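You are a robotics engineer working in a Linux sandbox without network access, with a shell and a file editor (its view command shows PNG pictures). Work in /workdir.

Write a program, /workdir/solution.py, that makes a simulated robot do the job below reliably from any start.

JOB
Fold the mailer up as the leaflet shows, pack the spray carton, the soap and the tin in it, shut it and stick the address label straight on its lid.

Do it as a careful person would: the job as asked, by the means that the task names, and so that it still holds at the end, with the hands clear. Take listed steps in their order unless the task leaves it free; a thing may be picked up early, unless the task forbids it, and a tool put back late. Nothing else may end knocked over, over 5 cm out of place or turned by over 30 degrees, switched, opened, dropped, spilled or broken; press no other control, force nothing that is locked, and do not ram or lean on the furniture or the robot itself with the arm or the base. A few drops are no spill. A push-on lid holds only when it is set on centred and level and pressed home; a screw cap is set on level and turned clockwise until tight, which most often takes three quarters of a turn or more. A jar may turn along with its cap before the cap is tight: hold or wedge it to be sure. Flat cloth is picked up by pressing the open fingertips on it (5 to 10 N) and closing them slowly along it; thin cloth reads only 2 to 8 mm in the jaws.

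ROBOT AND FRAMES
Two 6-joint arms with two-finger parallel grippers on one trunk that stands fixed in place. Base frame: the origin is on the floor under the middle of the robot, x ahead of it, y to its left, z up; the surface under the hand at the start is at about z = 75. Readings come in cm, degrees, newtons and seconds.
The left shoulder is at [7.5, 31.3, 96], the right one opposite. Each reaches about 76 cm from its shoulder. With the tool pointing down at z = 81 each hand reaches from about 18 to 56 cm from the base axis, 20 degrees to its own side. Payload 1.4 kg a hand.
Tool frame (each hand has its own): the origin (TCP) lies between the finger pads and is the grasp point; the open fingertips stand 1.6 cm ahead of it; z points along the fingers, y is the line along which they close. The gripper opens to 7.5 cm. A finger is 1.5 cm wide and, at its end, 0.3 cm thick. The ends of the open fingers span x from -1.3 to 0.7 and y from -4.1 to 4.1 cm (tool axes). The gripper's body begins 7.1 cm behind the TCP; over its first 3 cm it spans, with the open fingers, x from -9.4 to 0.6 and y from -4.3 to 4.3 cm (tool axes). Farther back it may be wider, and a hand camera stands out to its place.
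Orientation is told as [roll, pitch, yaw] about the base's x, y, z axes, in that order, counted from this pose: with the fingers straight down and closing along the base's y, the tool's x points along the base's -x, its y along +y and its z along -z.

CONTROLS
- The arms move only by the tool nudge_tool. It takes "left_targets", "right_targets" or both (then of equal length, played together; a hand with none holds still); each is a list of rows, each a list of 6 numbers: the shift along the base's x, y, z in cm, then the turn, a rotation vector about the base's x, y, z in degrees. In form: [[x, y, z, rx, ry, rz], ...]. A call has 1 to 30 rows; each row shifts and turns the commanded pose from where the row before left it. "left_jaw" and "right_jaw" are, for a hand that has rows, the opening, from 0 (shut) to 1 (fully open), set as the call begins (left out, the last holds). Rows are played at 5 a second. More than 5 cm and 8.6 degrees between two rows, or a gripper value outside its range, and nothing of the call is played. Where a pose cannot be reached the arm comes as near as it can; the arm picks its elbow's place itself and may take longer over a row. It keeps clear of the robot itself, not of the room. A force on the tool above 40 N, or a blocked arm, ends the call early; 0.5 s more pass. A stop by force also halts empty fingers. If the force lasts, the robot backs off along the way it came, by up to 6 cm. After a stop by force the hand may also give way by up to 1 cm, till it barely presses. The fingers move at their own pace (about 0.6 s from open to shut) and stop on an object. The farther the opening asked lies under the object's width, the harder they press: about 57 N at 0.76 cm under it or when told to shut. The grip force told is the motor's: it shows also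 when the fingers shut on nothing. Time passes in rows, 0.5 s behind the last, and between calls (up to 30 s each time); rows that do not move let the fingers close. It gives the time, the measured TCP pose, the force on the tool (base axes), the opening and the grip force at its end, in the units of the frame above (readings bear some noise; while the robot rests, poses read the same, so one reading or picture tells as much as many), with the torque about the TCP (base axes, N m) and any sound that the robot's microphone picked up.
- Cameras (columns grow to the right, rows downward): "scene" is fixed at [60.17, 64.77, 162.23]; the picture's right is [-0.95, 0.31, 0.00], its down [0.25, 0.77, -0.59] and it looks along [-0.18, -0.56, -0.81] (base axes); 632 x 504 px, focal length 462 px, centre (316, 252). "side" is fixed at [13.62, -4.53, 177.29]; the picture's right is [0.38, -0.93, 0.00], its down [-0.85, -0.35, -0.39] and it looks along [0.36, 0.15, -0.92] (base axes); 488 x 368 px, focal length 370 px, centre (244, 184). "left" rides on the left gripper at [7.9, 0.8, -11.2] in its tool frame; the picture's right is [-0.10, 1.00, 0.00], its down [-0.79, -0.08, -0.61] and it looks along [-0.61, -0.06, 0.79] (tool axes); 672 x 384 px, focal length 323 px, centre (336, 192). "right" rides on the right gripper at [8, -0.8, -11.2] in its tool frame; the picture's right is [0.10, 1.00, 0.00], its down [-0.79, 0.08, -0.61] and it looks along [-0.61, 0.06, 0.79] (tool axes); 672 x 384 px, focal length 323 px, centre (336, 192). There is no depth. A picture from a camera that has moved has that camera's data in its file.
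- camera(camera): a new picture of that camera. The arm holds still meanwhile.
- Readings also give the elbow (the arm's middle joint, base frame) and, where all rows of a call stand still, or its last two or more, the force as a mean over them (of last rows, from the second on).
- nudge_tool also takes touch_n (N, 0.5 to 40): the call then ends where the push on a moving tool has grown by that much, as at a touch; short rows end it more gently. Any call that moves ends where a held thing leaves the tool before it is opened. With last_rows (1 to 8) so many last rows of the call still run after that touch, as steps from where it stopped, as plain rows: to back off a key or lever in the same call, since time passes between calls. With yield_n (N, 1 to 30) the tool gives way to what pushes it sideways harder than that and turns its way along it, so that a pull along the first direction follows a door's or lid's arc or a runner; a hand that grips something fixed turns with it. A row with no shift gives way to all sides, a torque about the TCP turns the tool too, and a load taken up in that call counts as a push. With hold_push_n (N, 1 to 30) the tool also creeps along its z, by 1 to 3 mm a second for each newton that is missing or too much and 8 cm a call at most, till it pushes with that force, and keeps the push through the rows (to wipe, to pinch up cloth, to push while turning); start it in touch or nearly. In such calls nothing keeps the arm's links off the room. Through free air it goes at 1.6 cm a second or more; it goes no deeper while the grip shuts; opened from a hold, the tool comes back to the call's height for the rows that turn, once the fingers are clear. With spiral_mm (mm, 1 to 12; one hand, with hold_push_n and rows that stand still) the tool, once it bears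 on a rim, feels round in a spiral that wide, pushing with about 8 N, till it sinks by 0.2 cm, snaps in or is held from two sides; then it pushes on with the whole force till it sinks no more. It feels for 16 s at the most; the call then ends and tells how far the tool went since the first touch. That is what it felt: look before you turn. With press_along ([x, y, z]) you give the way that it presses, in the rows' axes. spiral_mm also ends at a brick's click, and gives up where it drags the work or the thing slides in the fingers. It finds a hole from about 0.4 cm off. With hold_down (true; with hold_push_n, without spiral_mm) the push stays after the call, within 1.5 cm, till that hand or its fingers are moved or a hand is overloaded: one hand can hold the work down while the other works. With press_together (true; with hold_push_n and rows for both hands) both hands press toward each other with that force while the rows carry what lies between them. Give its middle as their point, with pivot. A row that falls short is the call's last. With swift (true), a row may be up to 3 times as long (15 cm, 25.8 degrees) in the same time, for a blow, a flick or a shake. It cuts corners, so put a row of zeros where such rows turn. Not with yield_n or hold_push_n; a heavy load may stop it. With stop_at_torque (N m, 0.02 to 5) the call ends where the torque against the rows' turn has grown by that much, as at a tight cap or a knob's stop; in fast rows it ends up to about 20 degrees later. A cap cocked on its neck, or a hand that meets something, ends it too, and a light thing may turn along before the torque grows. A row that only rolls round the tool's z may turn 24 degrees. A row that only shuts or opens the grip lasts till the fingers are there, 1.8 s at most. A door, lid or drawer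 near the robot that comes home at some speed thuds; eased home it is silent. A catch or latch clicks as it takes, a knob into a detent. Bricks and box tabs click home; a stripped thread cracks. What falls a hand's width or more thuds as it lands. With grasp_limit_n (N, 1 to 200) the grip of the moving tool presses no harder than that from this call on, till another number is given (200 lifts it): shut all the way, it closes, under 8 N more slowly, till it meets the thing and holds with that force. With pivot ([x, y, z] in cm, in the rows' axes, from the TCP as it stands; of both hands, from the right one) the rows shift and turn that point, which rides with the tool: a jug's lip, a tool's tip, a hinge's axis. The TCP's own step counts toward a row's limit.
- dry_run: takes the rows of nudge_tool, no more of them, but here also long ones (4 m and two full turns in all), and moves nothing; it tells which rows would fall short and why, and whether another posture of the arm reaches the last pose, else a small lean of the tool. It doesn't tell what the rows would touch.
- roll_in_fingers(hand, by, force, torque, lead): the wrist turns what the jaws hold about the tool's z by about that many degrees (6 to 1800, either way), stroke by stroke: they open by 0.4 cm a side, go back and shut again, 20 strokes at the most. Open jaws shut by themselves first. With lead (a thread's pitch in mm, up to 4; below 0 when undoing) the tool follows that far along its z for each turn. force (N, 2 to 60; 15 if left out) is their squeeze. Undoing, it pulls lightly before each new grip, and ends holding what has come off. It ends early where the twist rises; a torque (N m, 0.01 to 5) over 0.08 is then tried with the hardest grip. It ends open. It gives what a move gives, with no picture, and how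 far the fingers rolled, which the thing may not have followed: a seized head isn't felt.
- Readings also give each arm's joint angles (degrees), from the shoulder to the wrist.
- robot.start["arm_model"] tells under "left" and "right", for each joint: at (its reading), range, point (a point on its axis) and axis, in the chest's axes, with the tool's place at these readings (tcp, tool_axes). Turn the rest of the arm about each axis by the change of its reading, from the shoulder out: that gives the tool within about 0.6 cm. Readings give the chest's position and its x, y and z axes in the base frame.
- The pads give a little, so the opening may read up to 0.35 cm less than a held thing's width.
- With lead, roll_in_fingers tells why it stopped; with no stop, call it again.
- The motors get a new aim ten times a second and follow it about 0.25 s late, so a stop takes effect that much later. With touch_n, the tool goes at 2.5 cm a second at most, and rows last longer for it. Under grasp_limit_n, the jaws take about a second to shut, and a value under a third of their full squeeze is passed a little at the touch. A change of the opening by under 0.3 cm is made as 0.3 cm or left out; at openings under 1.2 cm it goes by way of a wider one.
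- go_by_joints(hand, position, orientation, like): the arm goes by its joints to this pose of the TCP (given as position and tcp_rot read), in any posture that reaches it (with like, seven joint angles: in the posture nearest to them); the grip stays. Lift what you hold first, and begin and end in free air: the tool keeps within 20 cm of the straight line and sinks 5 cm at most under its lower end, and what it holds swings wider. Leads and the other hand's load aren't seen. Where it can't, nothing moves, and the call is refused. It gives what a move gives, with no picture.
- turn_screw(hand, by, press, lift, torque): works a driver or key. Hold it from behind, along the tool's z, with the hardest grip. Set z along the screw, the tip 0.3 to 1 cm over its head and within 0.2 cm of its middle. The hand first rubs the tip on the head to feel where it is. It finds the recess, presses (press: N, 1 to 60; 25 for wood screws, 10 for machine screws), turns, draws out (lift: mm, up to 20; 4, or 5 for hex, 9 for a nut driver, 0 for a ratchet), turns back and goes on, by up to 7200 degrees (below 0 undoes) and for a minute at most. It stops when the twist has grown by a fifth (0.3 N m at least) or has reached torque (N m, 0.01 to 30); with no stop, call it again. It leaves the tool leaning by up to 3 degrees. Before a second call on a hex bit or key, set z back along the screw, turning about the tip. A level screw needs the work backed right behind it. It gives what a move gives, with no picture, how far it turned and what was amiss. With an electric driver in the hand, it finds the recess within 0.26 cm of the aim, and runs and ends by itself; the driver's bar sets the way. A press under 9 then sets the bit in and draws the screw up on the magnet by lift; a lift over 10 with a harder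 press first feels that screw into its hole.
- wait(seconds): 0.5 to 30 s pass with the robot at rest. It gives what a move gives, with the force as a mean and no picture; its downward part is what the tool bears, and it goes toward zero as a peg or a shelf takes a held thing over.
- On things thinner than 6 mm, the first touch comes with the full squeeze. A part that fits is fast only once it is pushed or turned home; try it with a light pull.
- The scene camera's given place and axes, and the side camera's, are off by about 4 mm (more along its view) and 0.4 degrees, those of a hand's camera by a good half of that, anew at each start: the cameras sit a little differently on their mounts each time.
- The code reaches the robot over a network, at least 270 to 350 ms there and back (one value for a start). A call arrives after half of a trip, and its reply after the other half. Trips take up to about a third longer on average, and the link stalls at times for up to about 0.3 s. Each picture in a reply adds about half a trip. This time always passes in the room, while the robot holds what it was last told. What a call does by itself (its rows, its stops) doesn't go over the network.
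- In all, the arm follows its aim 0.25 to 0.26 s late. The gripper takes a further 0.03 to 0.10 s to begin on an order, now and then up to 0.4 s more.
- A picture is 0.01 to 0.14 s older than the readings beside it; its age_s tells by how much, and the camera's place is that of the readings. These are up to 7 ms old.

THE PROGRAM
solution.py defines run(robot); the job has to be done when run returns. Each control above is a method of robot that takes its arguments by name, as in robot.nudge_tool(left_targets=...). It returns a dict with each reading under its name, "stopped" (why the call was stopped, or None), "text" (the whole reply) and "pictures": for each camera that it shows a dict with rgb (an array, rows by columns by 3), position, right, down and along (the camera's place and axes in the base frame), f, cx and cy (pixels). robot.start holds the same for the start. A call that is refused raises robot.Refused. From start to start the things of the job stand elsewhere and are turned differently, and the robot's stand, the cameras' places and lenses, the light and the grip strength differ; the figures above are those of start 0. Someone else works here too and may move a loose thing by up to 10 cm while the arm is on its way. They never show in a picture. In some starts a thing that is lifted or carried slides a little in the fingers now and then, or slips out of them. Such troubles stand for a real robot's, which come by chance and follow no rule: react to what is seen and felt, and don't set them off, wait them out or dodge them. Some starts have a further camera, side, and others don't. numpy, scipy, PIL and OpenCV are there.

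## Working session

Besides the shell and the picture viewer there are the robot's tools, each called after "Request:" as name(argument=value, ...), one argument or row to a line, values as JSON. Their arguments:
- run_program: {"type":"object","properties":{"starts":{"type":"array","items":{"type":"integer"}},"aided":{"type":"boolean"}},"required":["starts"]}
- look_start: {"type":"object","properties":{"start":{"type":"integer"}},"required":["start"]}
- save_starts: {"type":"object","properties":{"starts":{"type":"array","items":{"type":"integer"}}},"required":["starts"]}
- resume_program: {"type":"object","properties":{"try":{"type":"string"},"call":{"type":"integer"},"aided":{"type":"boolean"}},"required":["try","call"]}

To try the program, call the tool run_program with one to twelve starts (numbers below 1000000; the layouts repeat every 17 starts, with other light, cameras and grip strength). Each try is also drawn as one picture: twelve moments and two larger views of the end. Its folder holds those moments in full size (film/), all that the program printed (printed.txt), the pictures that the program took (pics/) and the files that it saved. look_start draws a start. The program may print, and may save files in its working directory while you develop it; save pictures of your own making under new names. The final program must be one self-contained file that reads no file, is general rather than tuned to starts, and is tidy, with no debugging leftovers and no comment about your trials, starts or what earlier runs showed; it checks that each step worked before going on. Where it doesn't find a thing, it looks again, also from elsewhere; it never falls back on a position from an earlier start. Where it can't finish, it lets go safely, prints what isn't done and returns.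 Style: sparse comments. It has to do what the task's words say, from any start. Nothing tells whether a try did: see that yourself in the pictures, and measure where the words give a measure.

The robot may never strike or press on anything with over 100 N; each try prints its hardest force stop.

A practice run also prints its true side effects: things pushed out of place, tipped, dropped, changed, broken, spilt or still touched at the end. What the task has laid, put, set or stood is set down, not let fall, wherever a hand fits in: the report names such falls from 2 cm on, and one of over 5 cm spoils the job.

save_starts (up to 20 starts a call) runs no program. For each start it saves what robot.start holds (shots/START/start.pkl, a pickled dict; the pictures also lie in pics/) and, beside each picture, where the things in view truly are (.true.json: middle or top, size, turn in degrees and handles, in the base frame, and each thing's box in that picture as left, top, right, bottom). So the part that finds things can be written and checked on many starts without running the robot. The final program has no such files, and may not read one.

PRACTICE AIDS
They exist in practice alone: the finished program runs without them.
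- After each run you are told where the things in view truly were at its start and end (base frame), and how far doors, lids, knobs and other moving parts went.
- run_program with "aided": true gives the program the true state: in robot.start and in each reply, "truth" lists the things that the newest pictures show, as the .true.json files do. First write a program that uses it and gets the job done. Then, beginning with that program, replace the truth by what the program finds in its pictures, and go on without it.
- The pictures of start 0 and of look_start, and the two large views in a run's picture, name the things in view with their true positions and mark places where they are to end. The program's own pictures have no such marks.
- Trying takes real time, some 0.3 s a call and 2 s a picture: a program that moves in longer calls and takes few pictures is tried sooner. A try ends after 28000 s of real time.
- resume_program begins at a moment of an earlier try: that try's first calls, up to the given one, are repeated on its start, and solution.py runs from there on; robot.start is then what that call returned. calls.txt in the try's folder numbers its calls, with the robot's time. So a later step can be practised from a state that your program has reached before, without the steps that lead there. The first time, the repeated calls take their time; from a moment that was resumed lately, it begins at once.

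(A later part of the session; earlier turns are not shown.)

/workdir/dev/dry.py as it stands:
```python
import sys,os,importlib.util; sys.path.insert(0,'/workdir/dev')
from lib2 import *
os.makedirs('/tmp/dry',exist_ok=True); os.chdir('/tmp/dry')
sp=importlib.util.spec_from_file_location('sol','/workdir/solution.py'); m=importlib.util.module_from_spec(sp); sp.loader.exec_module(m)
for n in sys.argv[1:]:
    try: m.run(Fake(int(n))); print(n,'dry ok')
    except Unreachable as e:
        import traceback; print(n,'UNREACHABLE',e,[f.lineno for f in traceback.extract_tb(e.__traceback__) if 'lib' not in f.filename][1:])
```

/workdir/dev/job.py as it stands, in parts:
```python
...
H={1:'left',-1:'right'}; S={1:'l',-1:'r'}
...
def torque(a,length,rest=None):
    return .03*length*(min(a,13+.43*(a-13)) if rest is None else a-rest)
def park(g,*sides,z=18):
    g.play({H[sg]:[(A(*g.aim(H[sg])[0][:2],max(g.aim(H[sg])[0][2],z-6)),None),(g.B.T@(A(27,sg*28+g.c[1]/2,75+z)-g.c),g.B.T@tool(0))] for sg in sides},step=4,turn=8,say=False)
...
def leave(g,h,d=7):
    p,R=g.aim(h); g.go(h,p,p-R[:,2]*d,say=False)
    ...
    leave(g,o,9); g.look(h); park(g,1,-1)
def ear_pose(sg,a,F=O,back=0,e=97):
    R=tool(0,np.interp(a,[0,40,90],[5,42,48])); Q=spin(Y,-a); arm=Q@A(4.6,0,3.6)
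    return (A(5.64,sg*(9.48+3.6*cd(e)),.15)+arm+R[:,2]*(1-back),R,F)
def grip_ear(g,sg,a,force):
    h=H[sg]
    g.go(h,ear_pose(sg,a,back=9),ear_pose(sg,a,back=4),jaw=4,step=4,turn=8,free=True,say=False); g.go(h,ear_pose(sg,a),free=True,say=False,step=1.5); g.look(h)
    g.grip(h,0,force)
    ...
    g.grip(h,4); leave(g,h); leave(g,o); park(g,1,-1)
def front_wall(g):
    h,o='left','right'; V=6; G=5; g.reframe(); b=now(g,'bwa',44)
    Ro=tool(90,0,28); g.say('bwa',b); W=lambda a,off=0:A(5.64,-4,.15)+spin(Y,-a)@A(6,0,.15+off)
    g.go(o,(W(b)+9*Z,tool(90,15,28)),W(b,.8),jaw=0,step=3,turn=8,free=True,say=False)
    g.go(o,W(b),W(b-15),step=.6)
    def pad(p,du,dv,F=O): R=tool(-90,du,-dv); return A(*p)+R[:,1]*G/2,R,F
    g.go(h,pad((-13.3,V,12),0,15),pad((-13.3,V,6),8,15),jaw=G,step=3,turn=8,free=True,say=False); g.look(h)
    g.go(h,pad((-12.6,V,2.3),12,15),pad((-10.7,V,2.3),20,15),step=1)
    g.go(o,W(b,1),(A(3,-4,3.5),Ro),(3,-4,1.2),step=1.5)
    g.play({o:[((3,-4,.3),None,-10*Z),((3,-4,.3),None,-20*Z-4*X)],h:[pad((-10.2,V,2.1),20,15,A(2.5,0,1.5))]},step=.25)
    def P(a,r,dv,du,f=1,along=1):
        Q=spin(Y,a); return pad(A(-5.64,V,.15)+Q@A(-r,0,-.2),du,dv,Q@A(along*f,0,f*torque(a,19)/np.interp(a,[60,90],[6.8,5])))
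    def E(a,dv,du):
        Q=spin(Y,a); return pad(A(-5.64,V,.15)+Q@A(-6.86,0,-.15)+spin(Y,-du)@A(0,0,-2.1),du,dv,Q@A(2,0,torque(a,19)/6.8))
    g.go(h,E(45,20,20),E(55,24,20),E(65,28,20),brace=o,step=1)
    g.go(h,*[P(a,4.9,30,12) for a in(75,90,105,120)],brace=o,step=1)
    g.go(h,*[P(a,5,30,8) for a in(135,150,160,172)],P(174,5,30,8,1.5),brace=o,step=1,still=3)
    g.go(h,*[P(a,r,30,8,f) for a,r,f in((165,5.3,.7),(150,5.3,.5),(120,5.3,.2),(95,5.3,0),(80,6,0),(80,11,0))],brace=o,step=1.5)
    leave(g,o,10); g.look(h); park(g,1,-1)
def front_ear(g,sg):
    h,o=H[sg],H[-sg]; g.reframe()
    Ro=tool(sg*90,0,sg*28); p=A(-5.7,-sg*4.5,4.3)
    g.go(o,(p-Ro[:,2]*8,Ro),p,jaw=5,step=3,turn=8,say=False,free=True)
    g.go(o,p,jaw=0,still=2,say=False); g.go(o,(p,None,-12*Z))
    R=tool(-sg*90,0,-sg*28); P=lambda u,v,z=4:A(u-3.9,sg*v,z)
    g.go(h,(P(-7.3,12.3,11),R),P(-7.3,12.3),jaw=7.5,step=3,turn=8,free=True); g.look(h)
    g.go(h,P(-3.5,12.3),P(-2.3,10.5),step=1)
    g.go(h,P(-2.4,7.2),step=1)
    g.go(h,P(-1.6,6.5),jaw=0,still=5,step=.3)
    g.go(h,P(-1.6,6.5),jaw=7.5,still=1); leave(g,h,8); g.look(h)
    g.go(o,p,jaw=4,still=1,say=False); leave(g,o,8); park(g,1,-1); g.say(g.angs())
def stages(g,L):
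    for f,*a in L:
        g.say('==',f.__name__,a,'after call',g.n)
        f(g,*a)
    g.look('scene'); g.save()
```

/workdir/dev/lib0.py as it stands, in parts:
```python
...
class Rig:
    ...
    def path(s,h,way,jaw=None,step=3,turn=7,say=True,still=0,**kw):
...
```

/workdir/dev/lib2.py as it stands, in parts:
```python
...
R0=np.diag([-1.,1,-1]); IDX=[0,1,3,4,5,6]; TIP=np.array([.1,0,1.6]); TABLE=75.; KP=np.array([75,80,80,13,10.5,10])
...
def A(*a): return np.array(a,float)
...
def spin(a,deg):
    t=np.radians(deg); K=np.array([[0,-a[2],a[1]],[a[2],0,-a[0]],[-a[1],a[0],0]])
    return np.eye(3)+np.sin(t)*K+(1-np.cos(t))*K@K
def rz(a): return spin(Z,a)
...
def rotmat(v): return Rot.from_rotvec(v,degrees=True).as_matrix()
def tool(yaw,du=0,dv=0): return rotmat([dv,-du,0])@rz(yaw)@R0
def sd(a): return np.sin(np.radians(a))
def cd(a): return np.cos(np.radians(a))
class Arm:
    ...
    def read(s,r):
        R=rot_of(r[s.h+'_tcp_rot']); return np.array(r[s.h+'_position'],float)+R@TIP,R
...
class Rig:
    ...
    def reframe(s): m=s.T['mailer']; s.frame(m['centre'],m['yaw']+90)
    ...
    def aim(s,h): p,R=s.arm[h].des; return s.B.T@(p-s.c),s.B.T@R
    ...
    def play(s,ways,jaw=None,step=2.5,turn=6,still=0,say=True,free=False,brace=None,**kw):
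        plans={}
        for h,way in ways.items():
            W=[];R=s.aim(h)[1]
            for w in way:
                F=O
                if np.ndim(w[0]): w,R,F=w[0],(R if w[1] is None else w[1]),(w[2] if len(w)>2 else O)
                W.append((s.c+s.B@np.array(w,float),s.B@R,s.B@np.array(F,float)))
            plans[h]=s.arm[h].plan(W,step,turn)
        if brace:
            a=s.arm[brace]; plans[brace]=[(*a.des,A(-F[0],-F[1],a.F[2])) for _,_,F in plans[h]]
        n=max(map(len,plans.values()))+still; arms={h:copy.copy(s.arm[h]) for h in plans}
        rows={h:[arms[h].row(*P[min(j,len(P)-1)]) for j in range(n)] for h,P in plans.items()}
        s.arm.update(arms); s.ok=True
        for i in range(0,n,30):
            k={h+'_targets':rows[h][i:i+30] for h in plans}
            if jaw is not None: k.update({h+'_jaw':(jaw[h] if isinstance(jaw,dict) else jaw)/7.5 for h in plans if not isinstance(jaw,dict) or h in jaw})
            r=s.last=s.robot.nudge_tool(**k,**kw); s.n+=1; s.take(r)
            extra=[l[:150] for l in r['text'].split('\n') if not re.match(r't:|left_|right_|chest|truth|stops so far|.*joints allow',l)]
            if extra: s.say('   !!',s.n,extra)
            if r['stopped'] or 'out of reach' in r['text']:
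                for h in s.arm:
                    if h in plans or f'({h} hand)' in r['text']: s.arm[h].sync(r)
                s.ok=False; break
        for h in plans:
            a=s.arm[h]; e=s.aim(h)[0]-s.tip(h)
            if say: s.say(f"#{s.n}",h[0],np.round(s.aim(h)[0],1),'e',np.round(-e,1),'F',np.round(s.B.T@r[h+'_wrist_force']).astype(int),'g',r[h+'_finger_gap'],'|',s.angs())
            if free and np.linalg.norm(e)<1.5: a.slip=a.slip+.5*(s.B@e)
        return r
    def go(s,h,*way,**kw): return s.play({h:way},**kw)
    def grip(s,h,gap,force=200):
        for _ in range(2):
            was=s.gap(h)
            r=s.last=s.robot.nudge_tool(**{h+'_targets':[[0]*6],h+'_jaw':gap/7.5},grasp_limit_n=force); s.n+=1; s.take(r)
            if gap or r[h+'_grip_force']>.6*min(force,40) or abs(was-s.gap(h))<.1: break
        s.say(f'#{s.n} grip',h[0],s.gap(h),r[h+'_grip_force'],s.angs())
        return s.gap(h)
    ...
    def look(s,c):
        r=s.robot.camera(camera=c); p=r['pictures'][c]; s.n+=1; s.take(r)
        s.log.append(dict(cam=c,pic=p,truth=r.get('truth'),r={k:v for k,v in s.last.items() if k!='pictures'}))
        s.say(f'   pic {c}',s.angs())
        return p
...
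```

View /tmp/m.png

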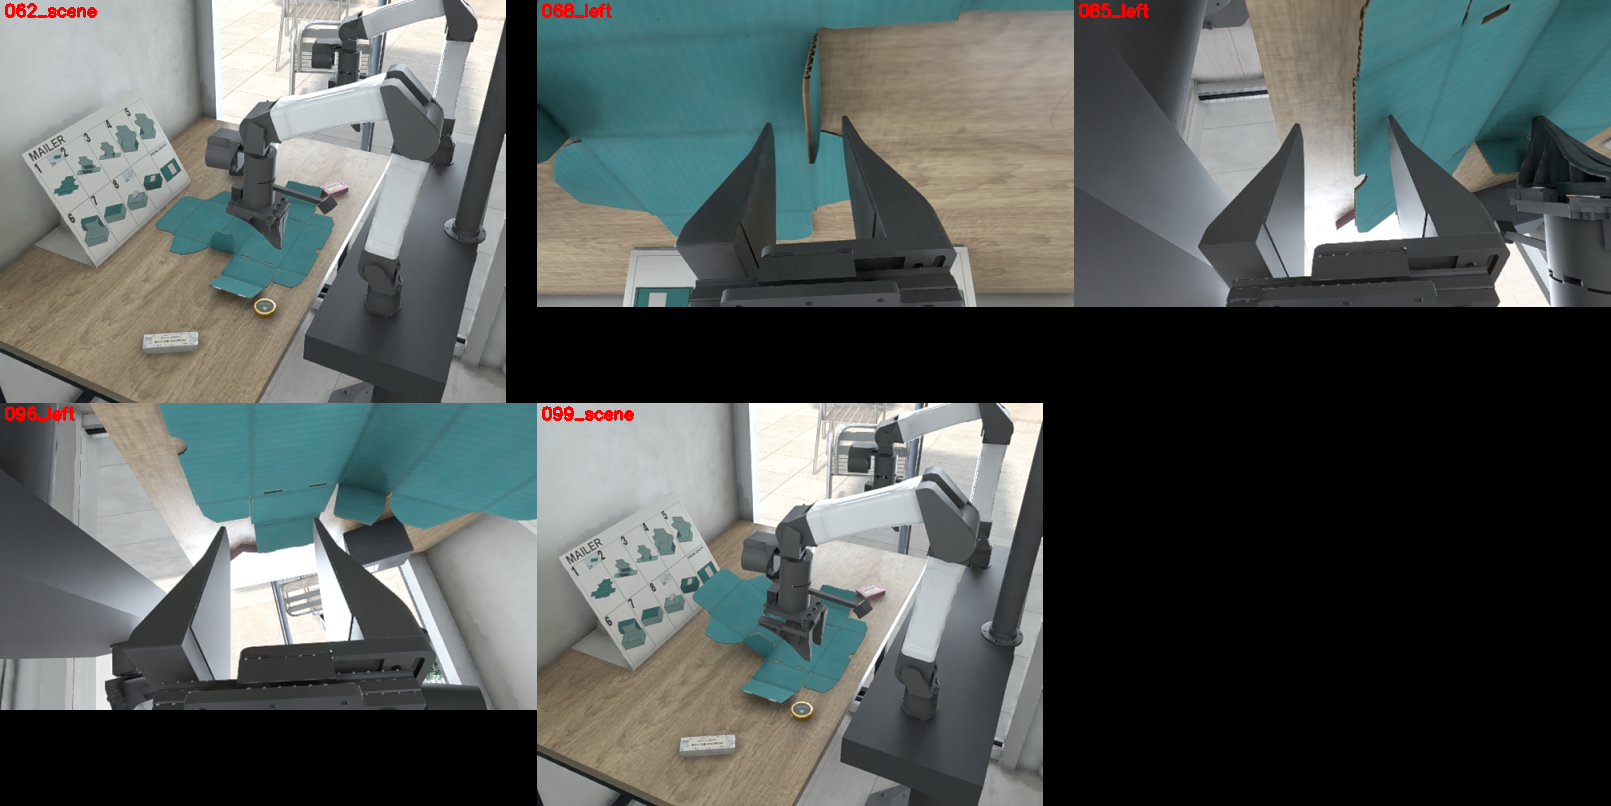

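```bash
cd /workdir; python3 - <<'E'
import re
s=open('dev/job.py').read()
i=s.index('def front_wall'); j=s.index('def front_ear')
s=s[:i]+'''def front_wall(g,sg):
    o,h=H[sg],H[-sg]; V=-sg*5; G=6; g.reframe()
    def pad(p,du,out,F=O): R=tool(90*sg,du,sg*out); return A(*p)+R[:,1]*G/2*-sg,R,F
    grip_ear(g,sg,0,30); p,R,_=ear_pose(sg,0); hinge=A(12.53,0,.15)
    pitch=lambda t:(hinge+spin(Y,t)@(p-hinge)+Z*t/40,spin(Y,t)@R)
    g.go(o,pitch(9),pitch(18),step=1,turn=3,still=1)
    g.go(h,pad((-13.4,V,12),0,15),pad((-13.4,V,6),8,15),jaw=G,step=3,turn=8,free=True,say=False); g.look(h)
    g.go(h,pad((-12.8,V,2),12,15),pad((-10.4,V,1.6),20,15),step=1)
    g.go(o,pitch(8),step=1,turn=3); g.grip(o,3); leave(g,o,6)
    Ro=tool(-90*sg,0,-28*sg); spot=A(2.4,4*sg,.3)
    g.go(o,(spot+8*Z,Ro),spot+2*Z,jaw=0,step=3,turn=8,free=True)
    g.go(o,spot,(spot,None,-20*Z),step=.5)
    def P(a,r,out,du,f=1,along=0):
        Q=spin(Y,a); return pad(A(-5.64,V,.15)+Q@A(-r,0,-.2),du,out,Q@A(along*f,0,f*torque(a,19)/np.interp(a,[60,90],[6.8,5])))
    def E(a,out,du,deep):
        Q=spin(Y,a); return pad(A(-5.64,V,.15)+Q@A(-6.86,0,-.15)+spin(Y,-du)@A(0,0,-deep),du,out,Q@A(1,0,torque(a,19)/6.8))
    g.go(h,E(45,18,20,2.8),E(55,22,20,2.8),E(65,26,20,2.6),brace=o,step=1)
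    g.go(h,*[P(a,4.7,30,12) for a in(75,90,105,120)],brace=o,step=1)
    g.go(h,*[P(a,5,30,8) for a in(135,150)],brace=o,step=1)
    g.go(h,*[P(a,5,30,8) for a in(160,172)],P(174,5,30,8,1.5),brace=o,step=1,still=3); g.look(o)
    g.go(h,*[P(a,r,30,8,f) for a,r,f in((165,5.3,.7),(150,5.3,.5),(120,5.3,.2),(95,5.3,0),(80,6,0),(80,11,0))],brace=o,step=1.5)
    leave(g,o,10); g.look(h); park(g,1,-1)
'''+s[j:]
open('dev/job.py','w').write(s)
E
cat > solution.py <<'E'
import sys; sys.path.insert(0,'/workdir/dev')
from job import *
def run(robot):
    g=Rig(robot); g.look('scene'); g.reframe()
    stages(g,[(front_wall,1)])
E
AT=38,8 python3 dev/dry.py 3
```

```text
3 UNREACHABLE left [49.08 17.04 78.6 ] z[-0.17  0.   -0.98] q[14.35 84.21  9.32 86.   87.53 14.17] [5, 112, 80]
```

```bash
cd /workdir; python3 - <<'E'
s=open('dev/job.py').read()
s=s.replace("""def ear_pose(sg,a,F=O,back=0,e=97):
    R=tool(0,np.interp(a,[0,40,90],[5,42,48]))""","""def ear_pose(sg,a,F=O,back=0,e=97,du=None):
    R=tool(0,du or np.interp(a,[0,40,90],[5,42,48]))""")
s=s.replace("""def grip_ear(g,sg,a,force):
    h=H[sg]
    g.go(h,ear_pose(sg,a,back=9),ear_pose(sg,a,back=4),jaw=4,step=4,turn=8,free=True,say=False); g.go(h,ear_pose(sg,a),free=True""","""def grip_ear(g,sg,a,force,du=None):
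    h=H[sg]
    g.go(h,ear_pose(sg,a,back=9,du=du),ear_pose(sg,a,back=4,du=du),jaw=4,step=4,turn=8,free=True,say=False); g.go(h,ear_pose(sg,a,du=du),free=True""")
s=s.replace("grip_ear(g,sg,0,30); p,R,_=ear_pose(sg,0);","grip_ear(g,sg,0,30,24); p,R,_=ear_pose(sg,0,du=24);")
open('dev/job.py','w').write(s)
E
AT=38,8 python3 dev/dry.py 3
```

```text
3 dry ok
```

Request:
resume_program(
  try="027_start3",
  call=43,
  aided=true,
)

```text
start 3: the program ran to its end; ended at 155 s after 24 calls; force stops 0; side effects: none; picture: runs/031_start3/film.png
truly, at the start (base frame, cm): mailer middle [40.2, 9.3, 75.1], turned -89.0 degrees; spray carton middle [42.0, 47.9, 75.9], turned -149.0 degrees; mailer inside top [40.6, 9.3, 75.3], turned -89.0 degrees; soap middle [31.4, -19.2, 75.8], turned 57.0 degrees; tin middle [29.3, 31.5, 75.8], turned 24.0 degrees; address label middle [54.8, -23.6, 82.5], turned -67.0 degrees; mailer left front ear middle [30.9, 21.1, 75.1], turned to -0.0 degrees (shut 90.0, open 0.0); mailer right front ear middle [31.5, -2.9, 75.1], turned to -0.0 degrees (shut 90.0, open 0.0); mailer left outer wall middle [39.9, 22.6, 75.1], turned to -0.0 degrees (shut 90.0, open 0.0); mailer left wall top middle [39.8, 26.3, 75.1], turned to 0.0 degrees (shut 90.0, open 0.0); mailer left inner wall middle [39.7, 30.1, 75.1], turned to 0.0 degrees (shut 90.0, open 0.0); mailer front wall middle [31.1, 9.1, 75.1], turned to 0.0 degrees (shut 90.0, open 0.0); mailer right wall top middle [40.6, -7.8, 75.1], turned to 0.0 degrees (shut 90.0, open 0.0); mailer right outer wall middle [40.5, -4.0, 75.1], turned to -0.0 degrees (shut 90.0, open 0.0); mailer right inner wall middle [40.6, -11.5, 75.1], turned to 0.0 degrees (shut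 90.0, open 0.0); mailer left back ear middle [48.9, 21.5, 75.1], turned to 0.0 degrees (shut 90.0, open 0.0)
truly, at the end (base frame, cm): mailer middle [39.9, 7.1, 75.1], turned -87.0 degrees; spray carton middle [42.0, 47.9, 75.9], turned -149.0 degrees; mailer inside top [40.3, 7.1, 75.3], turned -87.0 degrees; soap middle [31.4, -19.2, 75.8], turned 57.0 degrees; tin middle [29.3, 31.5, 75.8], turned 24.0 degrees; address label middle [54.8, -23.6, 82.5], turned -67.0 degrees; mailer left inner wall middle [38.7, 27.6, 76.3], turned to 19.6 degrees (shut 90.0, open 0.0); mailer left front ear middle [30.2, 18.5, 75.2], turned to 0.0 degrees (shut 90.0, open 0.0); mailer left wall top middle [38.9, 24.1, 75.2], turned to 0.6 degrees (shut 90.0, open 0.0); mailer right inner wall middle [41.1, -13.5, 76.3], turned to 12.5 degrees (shut 90.0, open 0.0); mailer left outer wall middle [39.1, 20.3, 75.2], turned to 0.0 degrees (shut 90.0, open 0.0); mailer right front ear middle [31.7, -5.5, 75.2], turned to 0.0 degrees (shut 90.0, open 0.0); mailer right wall top middle [40.9, -10.0, 75.2], turned to 6.0 degrees (shut 90.0, open 0.0); mailer right outer wall middle [40.7, -6.2, 75.2], turned to 0.0 degrees (shut 90.0, open 0.0); mailer left back ear middle [48.3, 17.0, 77.7], turned to 91.3 degrees (shut 90.0, open 0.0); mailer front wall middle [30.8, 6.5, 75.2], turned to 1.0 degrees (shut 90.0, open 0.0)
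truly, parts that move: mailer left front ear turns from 90 (shut) to 0 (open) degrees: -0 at the start, -0 to -0 on the way, 0 at the end; mailer right front ear turns from 90 (shut) to 0 (open) degrees: -0 at the start, -0 to -0 on the way, 0 at the end; mailer left outer wall turns from 90 (shut) to 0 (open) degrees: -0 at the start, -0.5 to -0 on the way, 0 at the end; mailer left wall top turns from 90 (shut) to 0 (open) degrees: 0 at the start, 0 to 0.6 on the way, 0.6 at the end; mailer left inner wall turns from 90 (shut) to 0 (open) degrees: 0 at the start, 0 to 19.8 on the way, 19.6 at the end; mailer front wall turns from 90 (shut) to 0 (open) degrees: 0 at the start, 0 to 1.4 on the way, 1 at the end; mailer right wall top turns from 90 (shut) to 0 (open) degrees: 0 at the start, 0 to 6.2 on the way, 6 at the end; mailer right outer wall turns from 90 (shut) to 0 (open) degrees: -0 at the start, -0.8 to -0 on the way, 0 at the end
```

```bash
cd /workdir; head -c 6000 $(ls -dt runs/*|head -1)/o.txt; python3 dev/mont.py last 3 0.7 1:
```

```text
   pic scene @=(38.0, 8.0, 75.1, 1, 0) lbea=96 liwa=20 lwto=1 riwa=13 rwto=6
== front_wall [1] after call 1
   pic left rbea=96
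#5 grip l 0.23 30.1 @=(38.2, 7.3, 75.2, 2, 0) lbea=88
#6 l [11.6  9.   3.7] e [0.5 0.2 0.5] F [-6  2  1] g 0.23 | @=(39.1, 7.2, 79.5, 2, 17) li=13 tfl=4
   pic right @=(39.0, 7.2, 79.1, 2, 13) bwa=-4
#9 r [-7.6 -5.1  2.6] e [-0.4 -0.2 -0.4] F [1 0 2] g 6.0 | @=(39.5, 7.1, 77.0, 2, 3) bwa=-5 lbea=87 li=6
#10 l [11.   9.   3.3] e [0.6 0.1 0.7] F [ 7 -1 -1] g 0.23 | @=(39.5, 7.1, 76.7, 3, 3) bwa=3 fwa=1 lbea=91 li=0
#11 grip l 3.02 0.0 @=(39.9, 7.1, 75.5, 3, 2) bwa=1 li=1 llwi=1 rowa=-1
#13 l [2.4 4.  2.3] e [0.2 0.  0.2] F [ 1 -1  1] g 0.0 | @=(39.9, 7.1, 75.2, 3, 0) bwa=0 rowa=0
#14 l [2.4 4.  0.3] e [-0.4  0.3 -0.3] F [ 0  0 21] g 0.0 | @=(39.9, 7.1, 75.1, 3, 0)
#15 r [-5.  -5.2  4.9] e [1.6 0.  1.1] F [ 2  5 -2] g 6.0 | 
#15 l [2.4 4.  0.3] e [-0.9  0.4 -0.4] F [ 1  2 22] g 0.0 | 
#16 r [-0.5 -5.2  4.9] e [ 2.7 -1.2 -0.2] F [-4 -3  1] g 6.0 | 
#16 l [2.4 4.  0.3] e [-1.   0.4 -0.5] F [ 3  3 22] g 0.0 | 
#17 r [ 1.6 -5.1  3.2] e [ 0.9 -2.  -1.8] F [-3 -2  4] g 6.0 | 
#17 l [2.4 4.  0.3] e [-0.9  0.5 -0.5] F [ 2  1 22] g 0.0 | 
#18 r [ 2.3 -5.1  1.3] e [-0.1 -1.9 -0.4] F [-2 -4 21] g 5.97 | 
#18 l [2.4 4.  0.3] e [-0.6  0.4 -0.4] F [ 1  1 21] g 0.0 | 
   pic left 
#20 r [-4.8 -5.1 11.3] e [-0.3 -0.2 -0.3] F [ 0  0 -2] g 6.0 | 
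#20 l [2.4 4.  0.3] e [-0.5  0.3 -0.3] F [-3  2 20] g 0.0 | 
   pic right 
   pic scene riwa=12
/workdir/runs/031_start3 5
```

View /tmp/m.png

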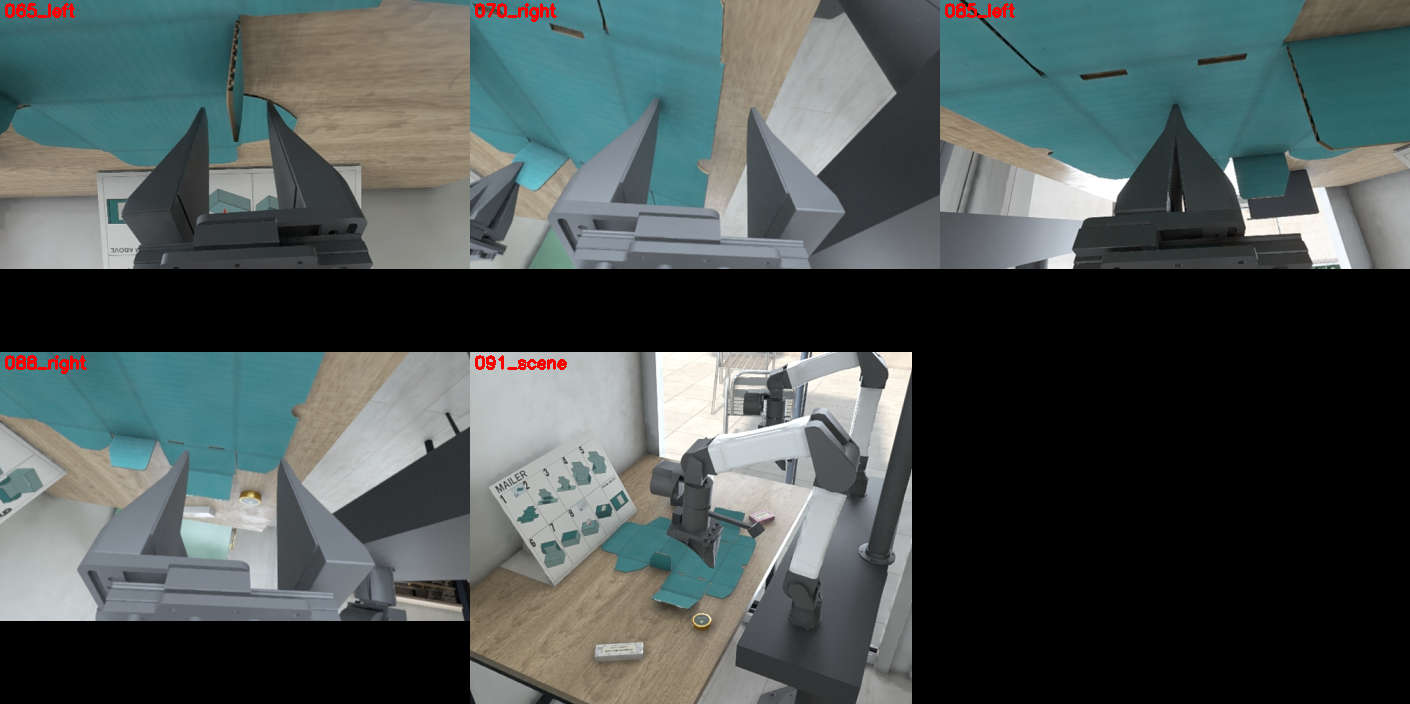

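```bash
cd /workdir; python3 - <<'E'
s=open('dev/lib2.py').read()
s=s.replace("def tool(yaw,du=0,dv=0): return rotmat([dv,-du,0])@rz(yaw)@R0","""def tool(yaw,du=0,dv=0):
    a,b=spin(Y,-du),spin(X,dv)
    return (a@b if abs(sd(yaw))>.7 else b@a)@rz(yaw)@R0""")
open('dev/lib2.py','w').write(s)
s=open('dev/job.py').read()
i=s.index('def front_wall'); j=s.index('def front_ear')
s=s[:i]+'''def front_wall(g,sg):
    o,h=H[sg],H[-sg]; V=-sg*5; G=5; g.reframe()
    def pad(p,du,out,F=O,G=G): R=tool(90*sg,du,sg*out); return A(*p)+R[:,1]*G/2*-sg,R,F
    grip_ear(g,sg,0,30,24); p,R,_=ear_pose(sg,0,du=24); hinge=A(12.53,0,.15)
    pitch=lambda t:(hinge+spin(Y,t)@(p-hinge),spin(Y,t)@R)
    g.go(o,pitch(7),pitch(15),step=1,turn=3,still=1)
    g.go(h,pad((-13.4,V,12),0,15),pad((-13.4,V,7),8,15),jaw=G,step=3,turn=8,free=True,say=False); g.look(h)
    g.go(h,pad((-13.2,V,4.3),14,15),pad((-10.6,V,2.9),20,15),step=1)
    g.play({h:[pad((-6.8,V,3.6),20,15,G=0)],o:[pitch(2)]},jaw={h:0},step=.5,turn=4,grasp_limit_n=30)
    g.grip(h,0,30); g.grip(o,3); leave(g,o,6)
    g.go(h,pad((-5.64,V,3.4),0,25,-3*Z,G=0))
    Ro=tool(-90*sg,0,-28*sg); spot=A(2.4,4*sg,.3)
    g.go(o,(spot+8*Z,Ro),spot+2*Z,jaw=0,step=3,turn=8,free=True)
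    g.go(o,spot,(spot,None,-20*Z),step=.5)
    def P(a,r,out,du,f=1,along=0):
        Q=spin(Y,a); return pad(A(-5.64,V,.15)+Q@A(-r,0,-.2),du,out,Q@A(along*f,0,f*torque(a,19)/r*.8))
    g.go(h,P(90,3.6,28,0,.5),jaw=G,brace=o,step=1)
    g.go(h,*[P(a,r,30,8) for a,r in((100,4.3),(110,4.8),(120,5))],brace=o,step=1)
    g.go(h,*[P(a,5,30,8) for a in(135,150)],brace=o,step=1)
    g.go(h,*[P(a,5,30,8) for a in(160,172)],P(174,5,30,8,1.5),brace=o,step=1,still=3); g.look(o)
    g.go(h,*[P(a,r,30,8,f) for a,r,f in((165,5.3,.7),(150,5.3,.5),(120,5.3,.2),(95,5.3,0),(80,6,0),(80,11,0))],brace=o,step=1.5)
    leave(g,o,10); g.look(h); park(g,1,-1)
'''+s[j:]
open('dev/job.py','w').write(s)
E
AT=38,8 python3 dev/dry.py 3
```

```text
3 dry ok
```

Request:
resume_program(
  try="027_start3",
  call=43,
  aided=true,
)

```text
start 3: the program ran to its end; ended at 157 s after 26 calls; force stops 0; side effects: none; picture: runs/032_start3/film.png
truly, at the start (base frame, cm): mailer middle [40.2, 9.3, 75.1], turned -89.0 degrees; spray carton middle [42.0, 47.9, 75.9], turned -149.0 degrees; mailer inside top [40.6, 9.3, 75.3], turned -89.0 degrees; soap middle [31.4, -19.2, 75.8], turned 57.0 degrees; tin middle [29.3, 31.5, 75.8], turned 24.0 degrees; address label middle [54.8, -23.6, 82.5], turned -67.0 degrees; mailer left front ear middle [30.9, 21.1, 75.1], turned to -0.0 degrees (shut 90.0, open 0.0); mailer right front ear middle [31.5, -2.9, 75.1], turned to -0.0 degrees (shut 90.0, open 0.0); mailer left outer wall middle [39.9, 22.6, 75.1], turned to -0.0 degrees (shut 90.0, open 0.0); mailer left wall top middle [39.8, 26.3, 75.1], turned to 0.0 degrees (shut 90.0, open 0.0); mailer left inner wall middle [39.7, 30.1, 75.1], turned to 0.0 degrees (shut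 90.0, open 0.0); mailer front wall middle [31.1, 9.1, 75.1], turned to 0.0 degrees (shut 90.0, open 0.0); mailer right wall top middle [40.6, -7.8, 75.1], turned to 0.0 degrees (shut 90.0, open 0.0); mailer right outer wall middle [40.5, -4.0, 75.1], turned to -0.0 degrees (shut 90.0, open 0.0); mailer right inner wall middle [40.6, -11.5, 75.1], turned to 0.0 degrees (shut 90.0, open 0.0); mailer left back ear middle [48.9, 21.5, 75.1], turned to 0.0 degrees (shut 90.0, open 0.0)
truly, at the end (base frame, cm): mailer middle [41.0, 7.2, 75.2], turned -88.0 degrees; spray carton middle [42.0, 47.9, 75.9], turned -149.0 degrees; mailer inside top [41.4, 7.2, 75.3], turned -88.0 degrees; soap middle [31.4, -19.2, 75.8], turned 57.0 degrees; tin middle [29.3, 31.5, 75.8], turned 24.0 degrees; address label middle [54.8, -23.6, 82.5], turned -67.0 degrees; mailer left front ear middle [32.7, 19.0, 77.6], turned to 0.0 degrees (shut 90.0, open 0.0); mailer left inner wall middle [40.3, 27.8, 76.3], turned to 19.7 degrees (shut 90.0, open 0.0); mailer left wall top middle [40.4, 24.3, 75.2], turned to 0.6 degrees (shut 90.0, open 0.0); mailer right inner wall middle [41.6, -13.4, 76.3], turned to 12.5 degrees (shut 90.0, open 0.0); mailer right front ear middle [33.4, -5.0, 77.6], turned to 0.0 degrees (shut 90.0, open 0.0); mailer left outer wall middle [40.5, 20.5, 75.1], turned to 0.0 degrees (shut 90.0, open 0.0); mailer right wall top middle [41.5, -9.9, 75.2], turned to 5.9 degrees (shut 90.0, open 0.0); mailer right outer wall middle [41.4, -6.1, 75.1], turned to -0.0 degrees (shut 90.0, open 0.0); mailer front wall middle [33.0, 7.0, 77.7], turned to 47.6 degrees (shut 90.0, open 0.0); mailer left back ear middle [49.5, 17.1, 77.7], turned to 86.0 degrees (shut 90.0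, open 0.0)
truly, parts that move: mailer left front ear turns from 90 (shut) to 0 (open) degrees: -0 at the start, -0 to -0 on the way, 0 at the end; mailer right front ear turns from 90 (shut) to 0 (open) degrees: -0 at the start, -0 to -0 on the way, 0 at the end; mailer left outer wall turns from 90 (shut) to 0 (open) degrees: -0 at the start, -0.1 to -0 on the way, 0 at the end; mailer left wall top turns from 90 (shut) to 0 (open) degrees: 0 at the start, 0 to 0.6 on the way, 0.6 at the end; mailer left inner wall turns from 90 (shut) to 0 (open) degrees: 0 at the start, 0 to 19.8 on the way, 19.7 at the end; mailer front wall turns from 90 (shut) to 0 (open) degrees: 0 at the start, 0 to 83.7 on the way, 47.6 at the end; mailer right wall top turns from 90 (shut) to 0 (open) degrees: 0 at the start, 0 to 6.2 on the way, 5.9 at the end; mailer right outer wall turns from 90 (shut) to 0 (open) degrees: -0 at the start, -0.3 to 2.5 on the way, -0 at the end
```

```bash
cd /workdir; head -c 6000 $(ls -dt runs/*|head -1)/o.txt; python3 dev/mont.py last 3 0.7 1:
```

```text
   pic scene @=(38.0, 8.0, 75.1, 1, 0) lbea=96 liwa=20 lwto=1 riwa=13 rwto=6
== front_wall [1] after call 1
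   pic left rbea=96
#5 grip l 0.23 30.0 @=(38.2, 7.3, 75.2, 2, 0) lbea=88
#6 l [11.4  9.   3.2] e [0.2 0.3 0.5] F [-2  0  1] g 0.23 | @=(38.7, 7.3, 78.6, 2, 15) li=13 tfl=1
   pic right @=(38.7, 7.3, 78.6, 2, 14)
#9 r [-8.3 -5.   3.8] e [-0.2 -0.4 -0.4] F [-2  0  2] g 4.99 | @=(39.2, 7.1, 77.4, 2, 6) bwa=-5 li=9
#10 r [-6.8 -5.   3.6] e [-0.9 -0.8 -0.8] F [-5 -4  2] g 2.61 | @=(40.4, 7.1, 75.9, 4, 4) bwa=8 fwa=19 lbea=86 li=-1 rowa=2
#10 l [10.7  9.   2.9] e [1.4 0.3 1.1] F [ 7 -1 -1] g 0.23 | 
#11 grip r 1.54 24.7 @=(40.7, 7.2, 75.6, 4, 2) bwa=5 fwa=36
#12 grip l 3.02 0.0 @=(41.2, 7.3, 75.1, 2, 0) bwa=2 fwa=48 li=2 rowa=0
#14 r [-5.6 -5.   3.4] e [2.3 0.3 1.8] F [ 0 -2 11] g 0.29 | @=(41.3, 7.3, 75.1, 2, 0) fwa=83
#15 l [2.4 4.  2.3] e [0.2 0.1 0.2] F [-1  0  2] g 0.0 | fwa=84
#16 l [2.4 4.  0.3] e [-0.5  0.5 -0.3] F [ 0  2 20] g 0.0 | 
#17 r [-3.3 -5.   3.8] e [ 0.2 -0.4 -0.4] F [-4 -1  0] g 5.02 | @=(41.2, 7.3, 75.1, 2, 0) fwa=63
#17 l [2.4 4.  0.3] e [ 1.1  0.6 -0.3] F [ 1  1 19] g 4.96 | 
#18 r [-0.8 -5.   4.9] e [ 0.4 -0.7 -0.5] F [-6 -1  4] g 5.05 | fwa=83
#18 l [2.4 4.  0.3] e [ 1.   0.5 -0.3] F [ 8  2 19] g 4.93 | 
#19 r [ 1.1 -5.   3.2] e [-1.2 -1.7 -1.9] F [-5 -1  2] g 5.05 | 
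#19 l [2.4 4.  0.3] e [ 1.1  0.5 -0.3] F [ 4  2 20] g 4.96 | 
#20 r [ 1.8 -5.   1.2] e [-2.1 -1.7 -0.7] F [-8 -3 19] g 5.02 | fwa=84
#20 l [2.4 4.  0.3] e [ 1.2  0.6 -0.3] F [ 3  3 18] g 4.96 | 
   pic left 
#22 r [-5.3 -5.  11.3] e [-0.4 -0.3 -0.3] F [ 2  0 -2] g 5.02 | fwa=48
#22 l [2.4 4.  0.3] e [ 1.4  0.5 -0.2] F [ 3  1 19] g 4.96 | 
   pic right @=(41.0, 7.2, 75.2, 2, 0) bwa=1
   pic scene riwa=12
/workdir/runs/032_start3 5
```

```bash
cd /workdir; python3 - <<'E'
s=open('dev/lib2.py').read()
s=s.replace("for h in plans if not isinstance(jaw,dict) or h in jaw})","for h in ways if not isinstance(jaw,dict) or h in jaw})")
open('dev/lib2.py','w').write(s)
s=open('dev/job.py').read()
i=s.index("    g.go(h,pad((-13.4,V,12),0,15)"); j=s.index("    Ro=tool(-90*sg,0,-28*sg); spot")
s=s[:i]+'''    g.go(h,pad((-12.9,V,13),5,15,G=7.5),pad((-12.9,V,8),15,15,G=7.5),jaw=7.5,step=3,turn=8,free=True,say=False); g.look(h)
    g.go(h,pad((-12.8,V,4.7),20,15,G=7.5),pad((-10.9,V,3.8),20,15,G=7.5),step=1)
    g.play({h:[g.aim(h)],o:[pitch(15),pitch(8)]},jaw={h:0},step=.5,turn=2,grasp_limit_n=30)
    g.grip(h,0,30); g.grip(o,3); leave(g,o,6)
    g.go(h,pad((-5.64,V,5.6),0,25,G=0),step=1,turn=4)
    g.go(h,pad((-5.64,V,3.2),0,25,G=0),step=1)
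'''+s[j:]
open('dev/job.py','w').write(s)
E
AT=38,8 python3 dev/dry.py 3
```

```text
3 dry ok
```

Request:
resume_program(
  try="027_start3",
  call=43,
  aided=true,
)

```text
start 3: the program ran to its end; ended at 163 s after 27 calls; force stops 0; side effects: none; picture: runs/033_start3/film.png
truly, at the start (base frame, cm): mailer middle [40.2, 9.3, 75.1], turned -89.0 degrees; spray carton middle [42.0, 47.9, 75.9], turned -149.0 degrees; mailer inside top [40.6, 9.3, 75.3], turned -89.0 degrees; soap middle [31.4, -19.2, 75.8], turned 57.0 degrees; tin middle [29.3, 31.5, 75.8], turned 24.0 degrees; address label middle [54.8, -23.6, 82.5], turned -67.0 degrees; mailer left front ear middle [30.9, 21.1, 75.1], turned to -0.0 degrees (shut 90.0, open 0.0); mailer right front ear middle [31.5, -2.9, 75.1], turned to -0.0 degrees (shut 90.0, open 0.0); mailer left outer wall middle [39.9, 22.6, 75.1], turned to -0.0 degrees (shut 90.0, open 0.0); mailer left wall top middle [39.8, 26.3, 75.1], turned to 0.0 degrees (shut 90.0, open 0.0); mailer left inner wall middle [39.7, 30.1, 75.1], turned to 0.0 degrees (shut 90.0, open 0.0); mailer front wall middle [31.1, 9.1, 75.1], turned to 0.0 degrees (shut 90.0, open 0.0); mailer right wall top middle [40.6, -7.8, 75.1], turned to 0.0 degrees (shut 90.0, open 0.0); mailer right outer wall middle [40.5, -4.0, 75.1], turned to -0.0 degrees (shut 90.0, open 0.0); mailer right inner wall middle [40.6, -11.5, 75.1], turned to 0.0 degrees (shut 90.0, open 0.0); mailer left back ear middle [48.9, 21.5, 75.1], turned to 0.0 degrees (shut 90.0, open 0.0)
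truly, at the end (base frame, cm): mailer middle [38.9, 6.9, 75.1], turned -85.0 degrees; spray carton middle [42.0, 47.9, 75.9], turned -149.0 degrees; mailer inside top [39.3, 6.9, 75.3], turned -85.0 degrees; soap middle [31.4, -19.2, 75.8], turned 57.0 degrees; tin middle [29.3, 31.5, 75.8], turned 24.0 degrees; address label middle [54.8, -23.6, 82.5], turned -67.0 degrees; mailer left inner wall middle [37.2, 27.4, 76.3], turned to 19.7 degrees (shut 90.0, open 0.0); mailer left front ear middle [30.2, 18.2, 77.8], turned to 0.0 degrees (shut 90.0, open 0.0); mailer left wall top middle [37.5, 23.9, 75.2], turned to 0.6 degrees (shut 90.0, open 0.0); mailer left outer wall middle [37.8, 20.1, 75.2], turned to 0.0 degrees (shut 90.0, open 0.0); mailer right inner wall middle [40.5, -13.7, 76.4], turned to 13.0 degrees (shut 90.0, open 0.0); mailer right front ear middle [32.1, -5.7, 77.7], turned to -1.2 degrees (shut 90.0, open 0.0); mailer right wall top middle [40.2, -10.2, 75.2], turned to 6.5 degrees (shut 90.0, open 0.0); mailer right outer wall middle [39.9, -6.4, 75.2], turned to 0.1 degrees (shut 90.0, open 0.0); mailer left back ear middle [47.0, 17.1, 77.7], turned to 88.0 degrees (shut 90.0, open 0.0); mailer front wall middle [31.1, 6.3, 77.8], turned to 51.7 degrees (shut 90.0, open 0.0)
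truly, parts that move: mailer left front ear turns from 90 (shut) to 0 (open) degrees: -0 at the start, -0 to -0 on the way, 0 at the end; mailer right front ear turns from 90 (shut) to 0 (open) degrees: -0 at the start, -1.4 to -0 on the way, -1.2 at the end; mailer left outer wall turns from 90 (shut) to 0 (open) degrees: -0 at the start, -0.2 to 0.2 on the way, 0 at the end; mailer left wall top turns from 90 (shut) to 0 (open) degrees: 0 at the start, 0 to 0.6 on the way, 0.6 at the end; mailer left inner wall turns from 90 (shut) to 0 (open) degrees: 0 at the start, 0 to 19.8 on the way, 19.7 at the end; mailer front wall turns from 90 (shut) to 0 (open) degrees: 0 at the start, 0 to 90.7 on the way, 51.7 at the end; mailer right wall top turns from 90 (shut) to 0 (open) degrees: 0 at the start, 0 to 6.9 on the way, 6.5 at the end; mailer right outer wall turns from 90 (shut) to 0 (open) degrees: -0 at the start, -0.4 to 2.6 on the way, 0.1 at the end
```

```bash
cd /workdir; head -c 6000 $(ls -dt runs/*|head -1)/o.txt; python3 dev/mont.py last 3 0.7 1:
```

```text
   pic scene @=(38.0, 8.0, 75.1, 1, 0) lbea=96 liwa=20 lwto=1 riwa=13 rwto=6
== front_wall [1] after call 1
   pic left rbea=96
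#5 grip l 0.23 30.3 @=(38.2, 7.3, 75.2, 2, 0) lbea=88
#6 l [11.4  9.   3.2] e [0.3 0.2 0.5] F [-6  0  1] g 0.23 | @=(38.6, 7.2, 78.5, 2, 14) li=14 tfl=1
   pic right @=(38.7, 7.2, 78.5, 2, 14)
#9 r [-7.4 -5.   5.1] e [-0.1 -0.4 -0.6] F [-2 -3  1] g 7.48 | li=13
#10 r [-7.4 -5.   5.1] e [ 1.   0.1 -0.1] F [ 0 -1  1] g 0.23 | @=(38.5, 7.5, 76.3, 2, 8) bwa=6 fwa=60 li=2
#10 l [11.   9.   3.1] e [-0.   0.3  0.4] F [ 6 -1 -2] g 0.23 | 
#11 grip r 0.23 30.1 
#12 grip l 3.02 0.1 
#14 r [-5.6 -5.   5.6] e [ 0.2 -0.8 -0.2] F [-3 -3  1] g 0.23 | @=(38.4, 7.2, 78.1, 1, 11) bwa=1 fwa=86 rfea=-1 rowa=2
#15 r [-5.6 -5.   3.2] e [ 0.3 -0.2  0.3] F [0 1 4] g 0.23 | @=(38.5, 7.3, 76.0, 1, 4) bwa=0 fwa=89 rowa=3 rwto=7
#16 l [2.4 4.  2.3] e [ 0.2 -0.1  0.3] F [0 1 2] g 0.0 | @=(38.5, 7.2, 76.0, 1, 4) fwa=90
#17 l [2.4 4.  0.3] e [-0.2  0.1 -0.3] F [ 0  1 20] g 0.0 | @=(38.4, 7.1, 75.1, 2, 0) rowa=1
#18 r [-3.3 -5.   3.8] e [ 0.  -0.6 -0.4] F [-7 -3  0] g 5.02 | fwa=85
#18 l [2.4 4.  0.3] e [-0.7  0.2 -0.5] F [ 2  2 22] g 0.0 | 
#19 r [-0.8 -5.   4.9] e [-1.4 -0.9 -1.2] F [-10  -3   3] g 5.05 | @=(38.6, 6.9, 75.1, 3, 0) fwa=89 rowa=0
#19 l [2.4 4.  0.3] e [-0.6  0.1 -0.5] F [ 4  1 21] g 0.0 | 
#20 r [ 1.1 -5.   3.2] e [-3.3 -1.4 -2.2] F [-9 -1  4] g 5.05 | @=(38.7, 6.9, 75.1, 3, 0) rwto=6
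#20 l [2.4 4.  0.3] e [-0.4  0.1 -0.4] F [-1  2 20] g 0.0 | 
#21 r [ 1.8 -5.   1.2] e [-4.1 -1.4 -0.6] F [-12  -3  21] g 5.02 | fwa=91
#21 l [2.4 4.  0.3] e [-0.3  0.1 -0.4] F [ 1  0 20] g 0.0 | 
   pic left 
#23 r [-5.3 -5.  11.3] e [-0.3 -0.5 -0.4] F [ 3  1 -2] g 4.99 | @=(38.9, 6.9, 75.1, 5, 0) fwa=52
#23 l [2.4 4.  0.3] e [-0.  -0.  -0.4] F [ 0  1 20] g 0.0 | 
   pic right 
   pic scene 
/workdir/runs/033_start3 5
```

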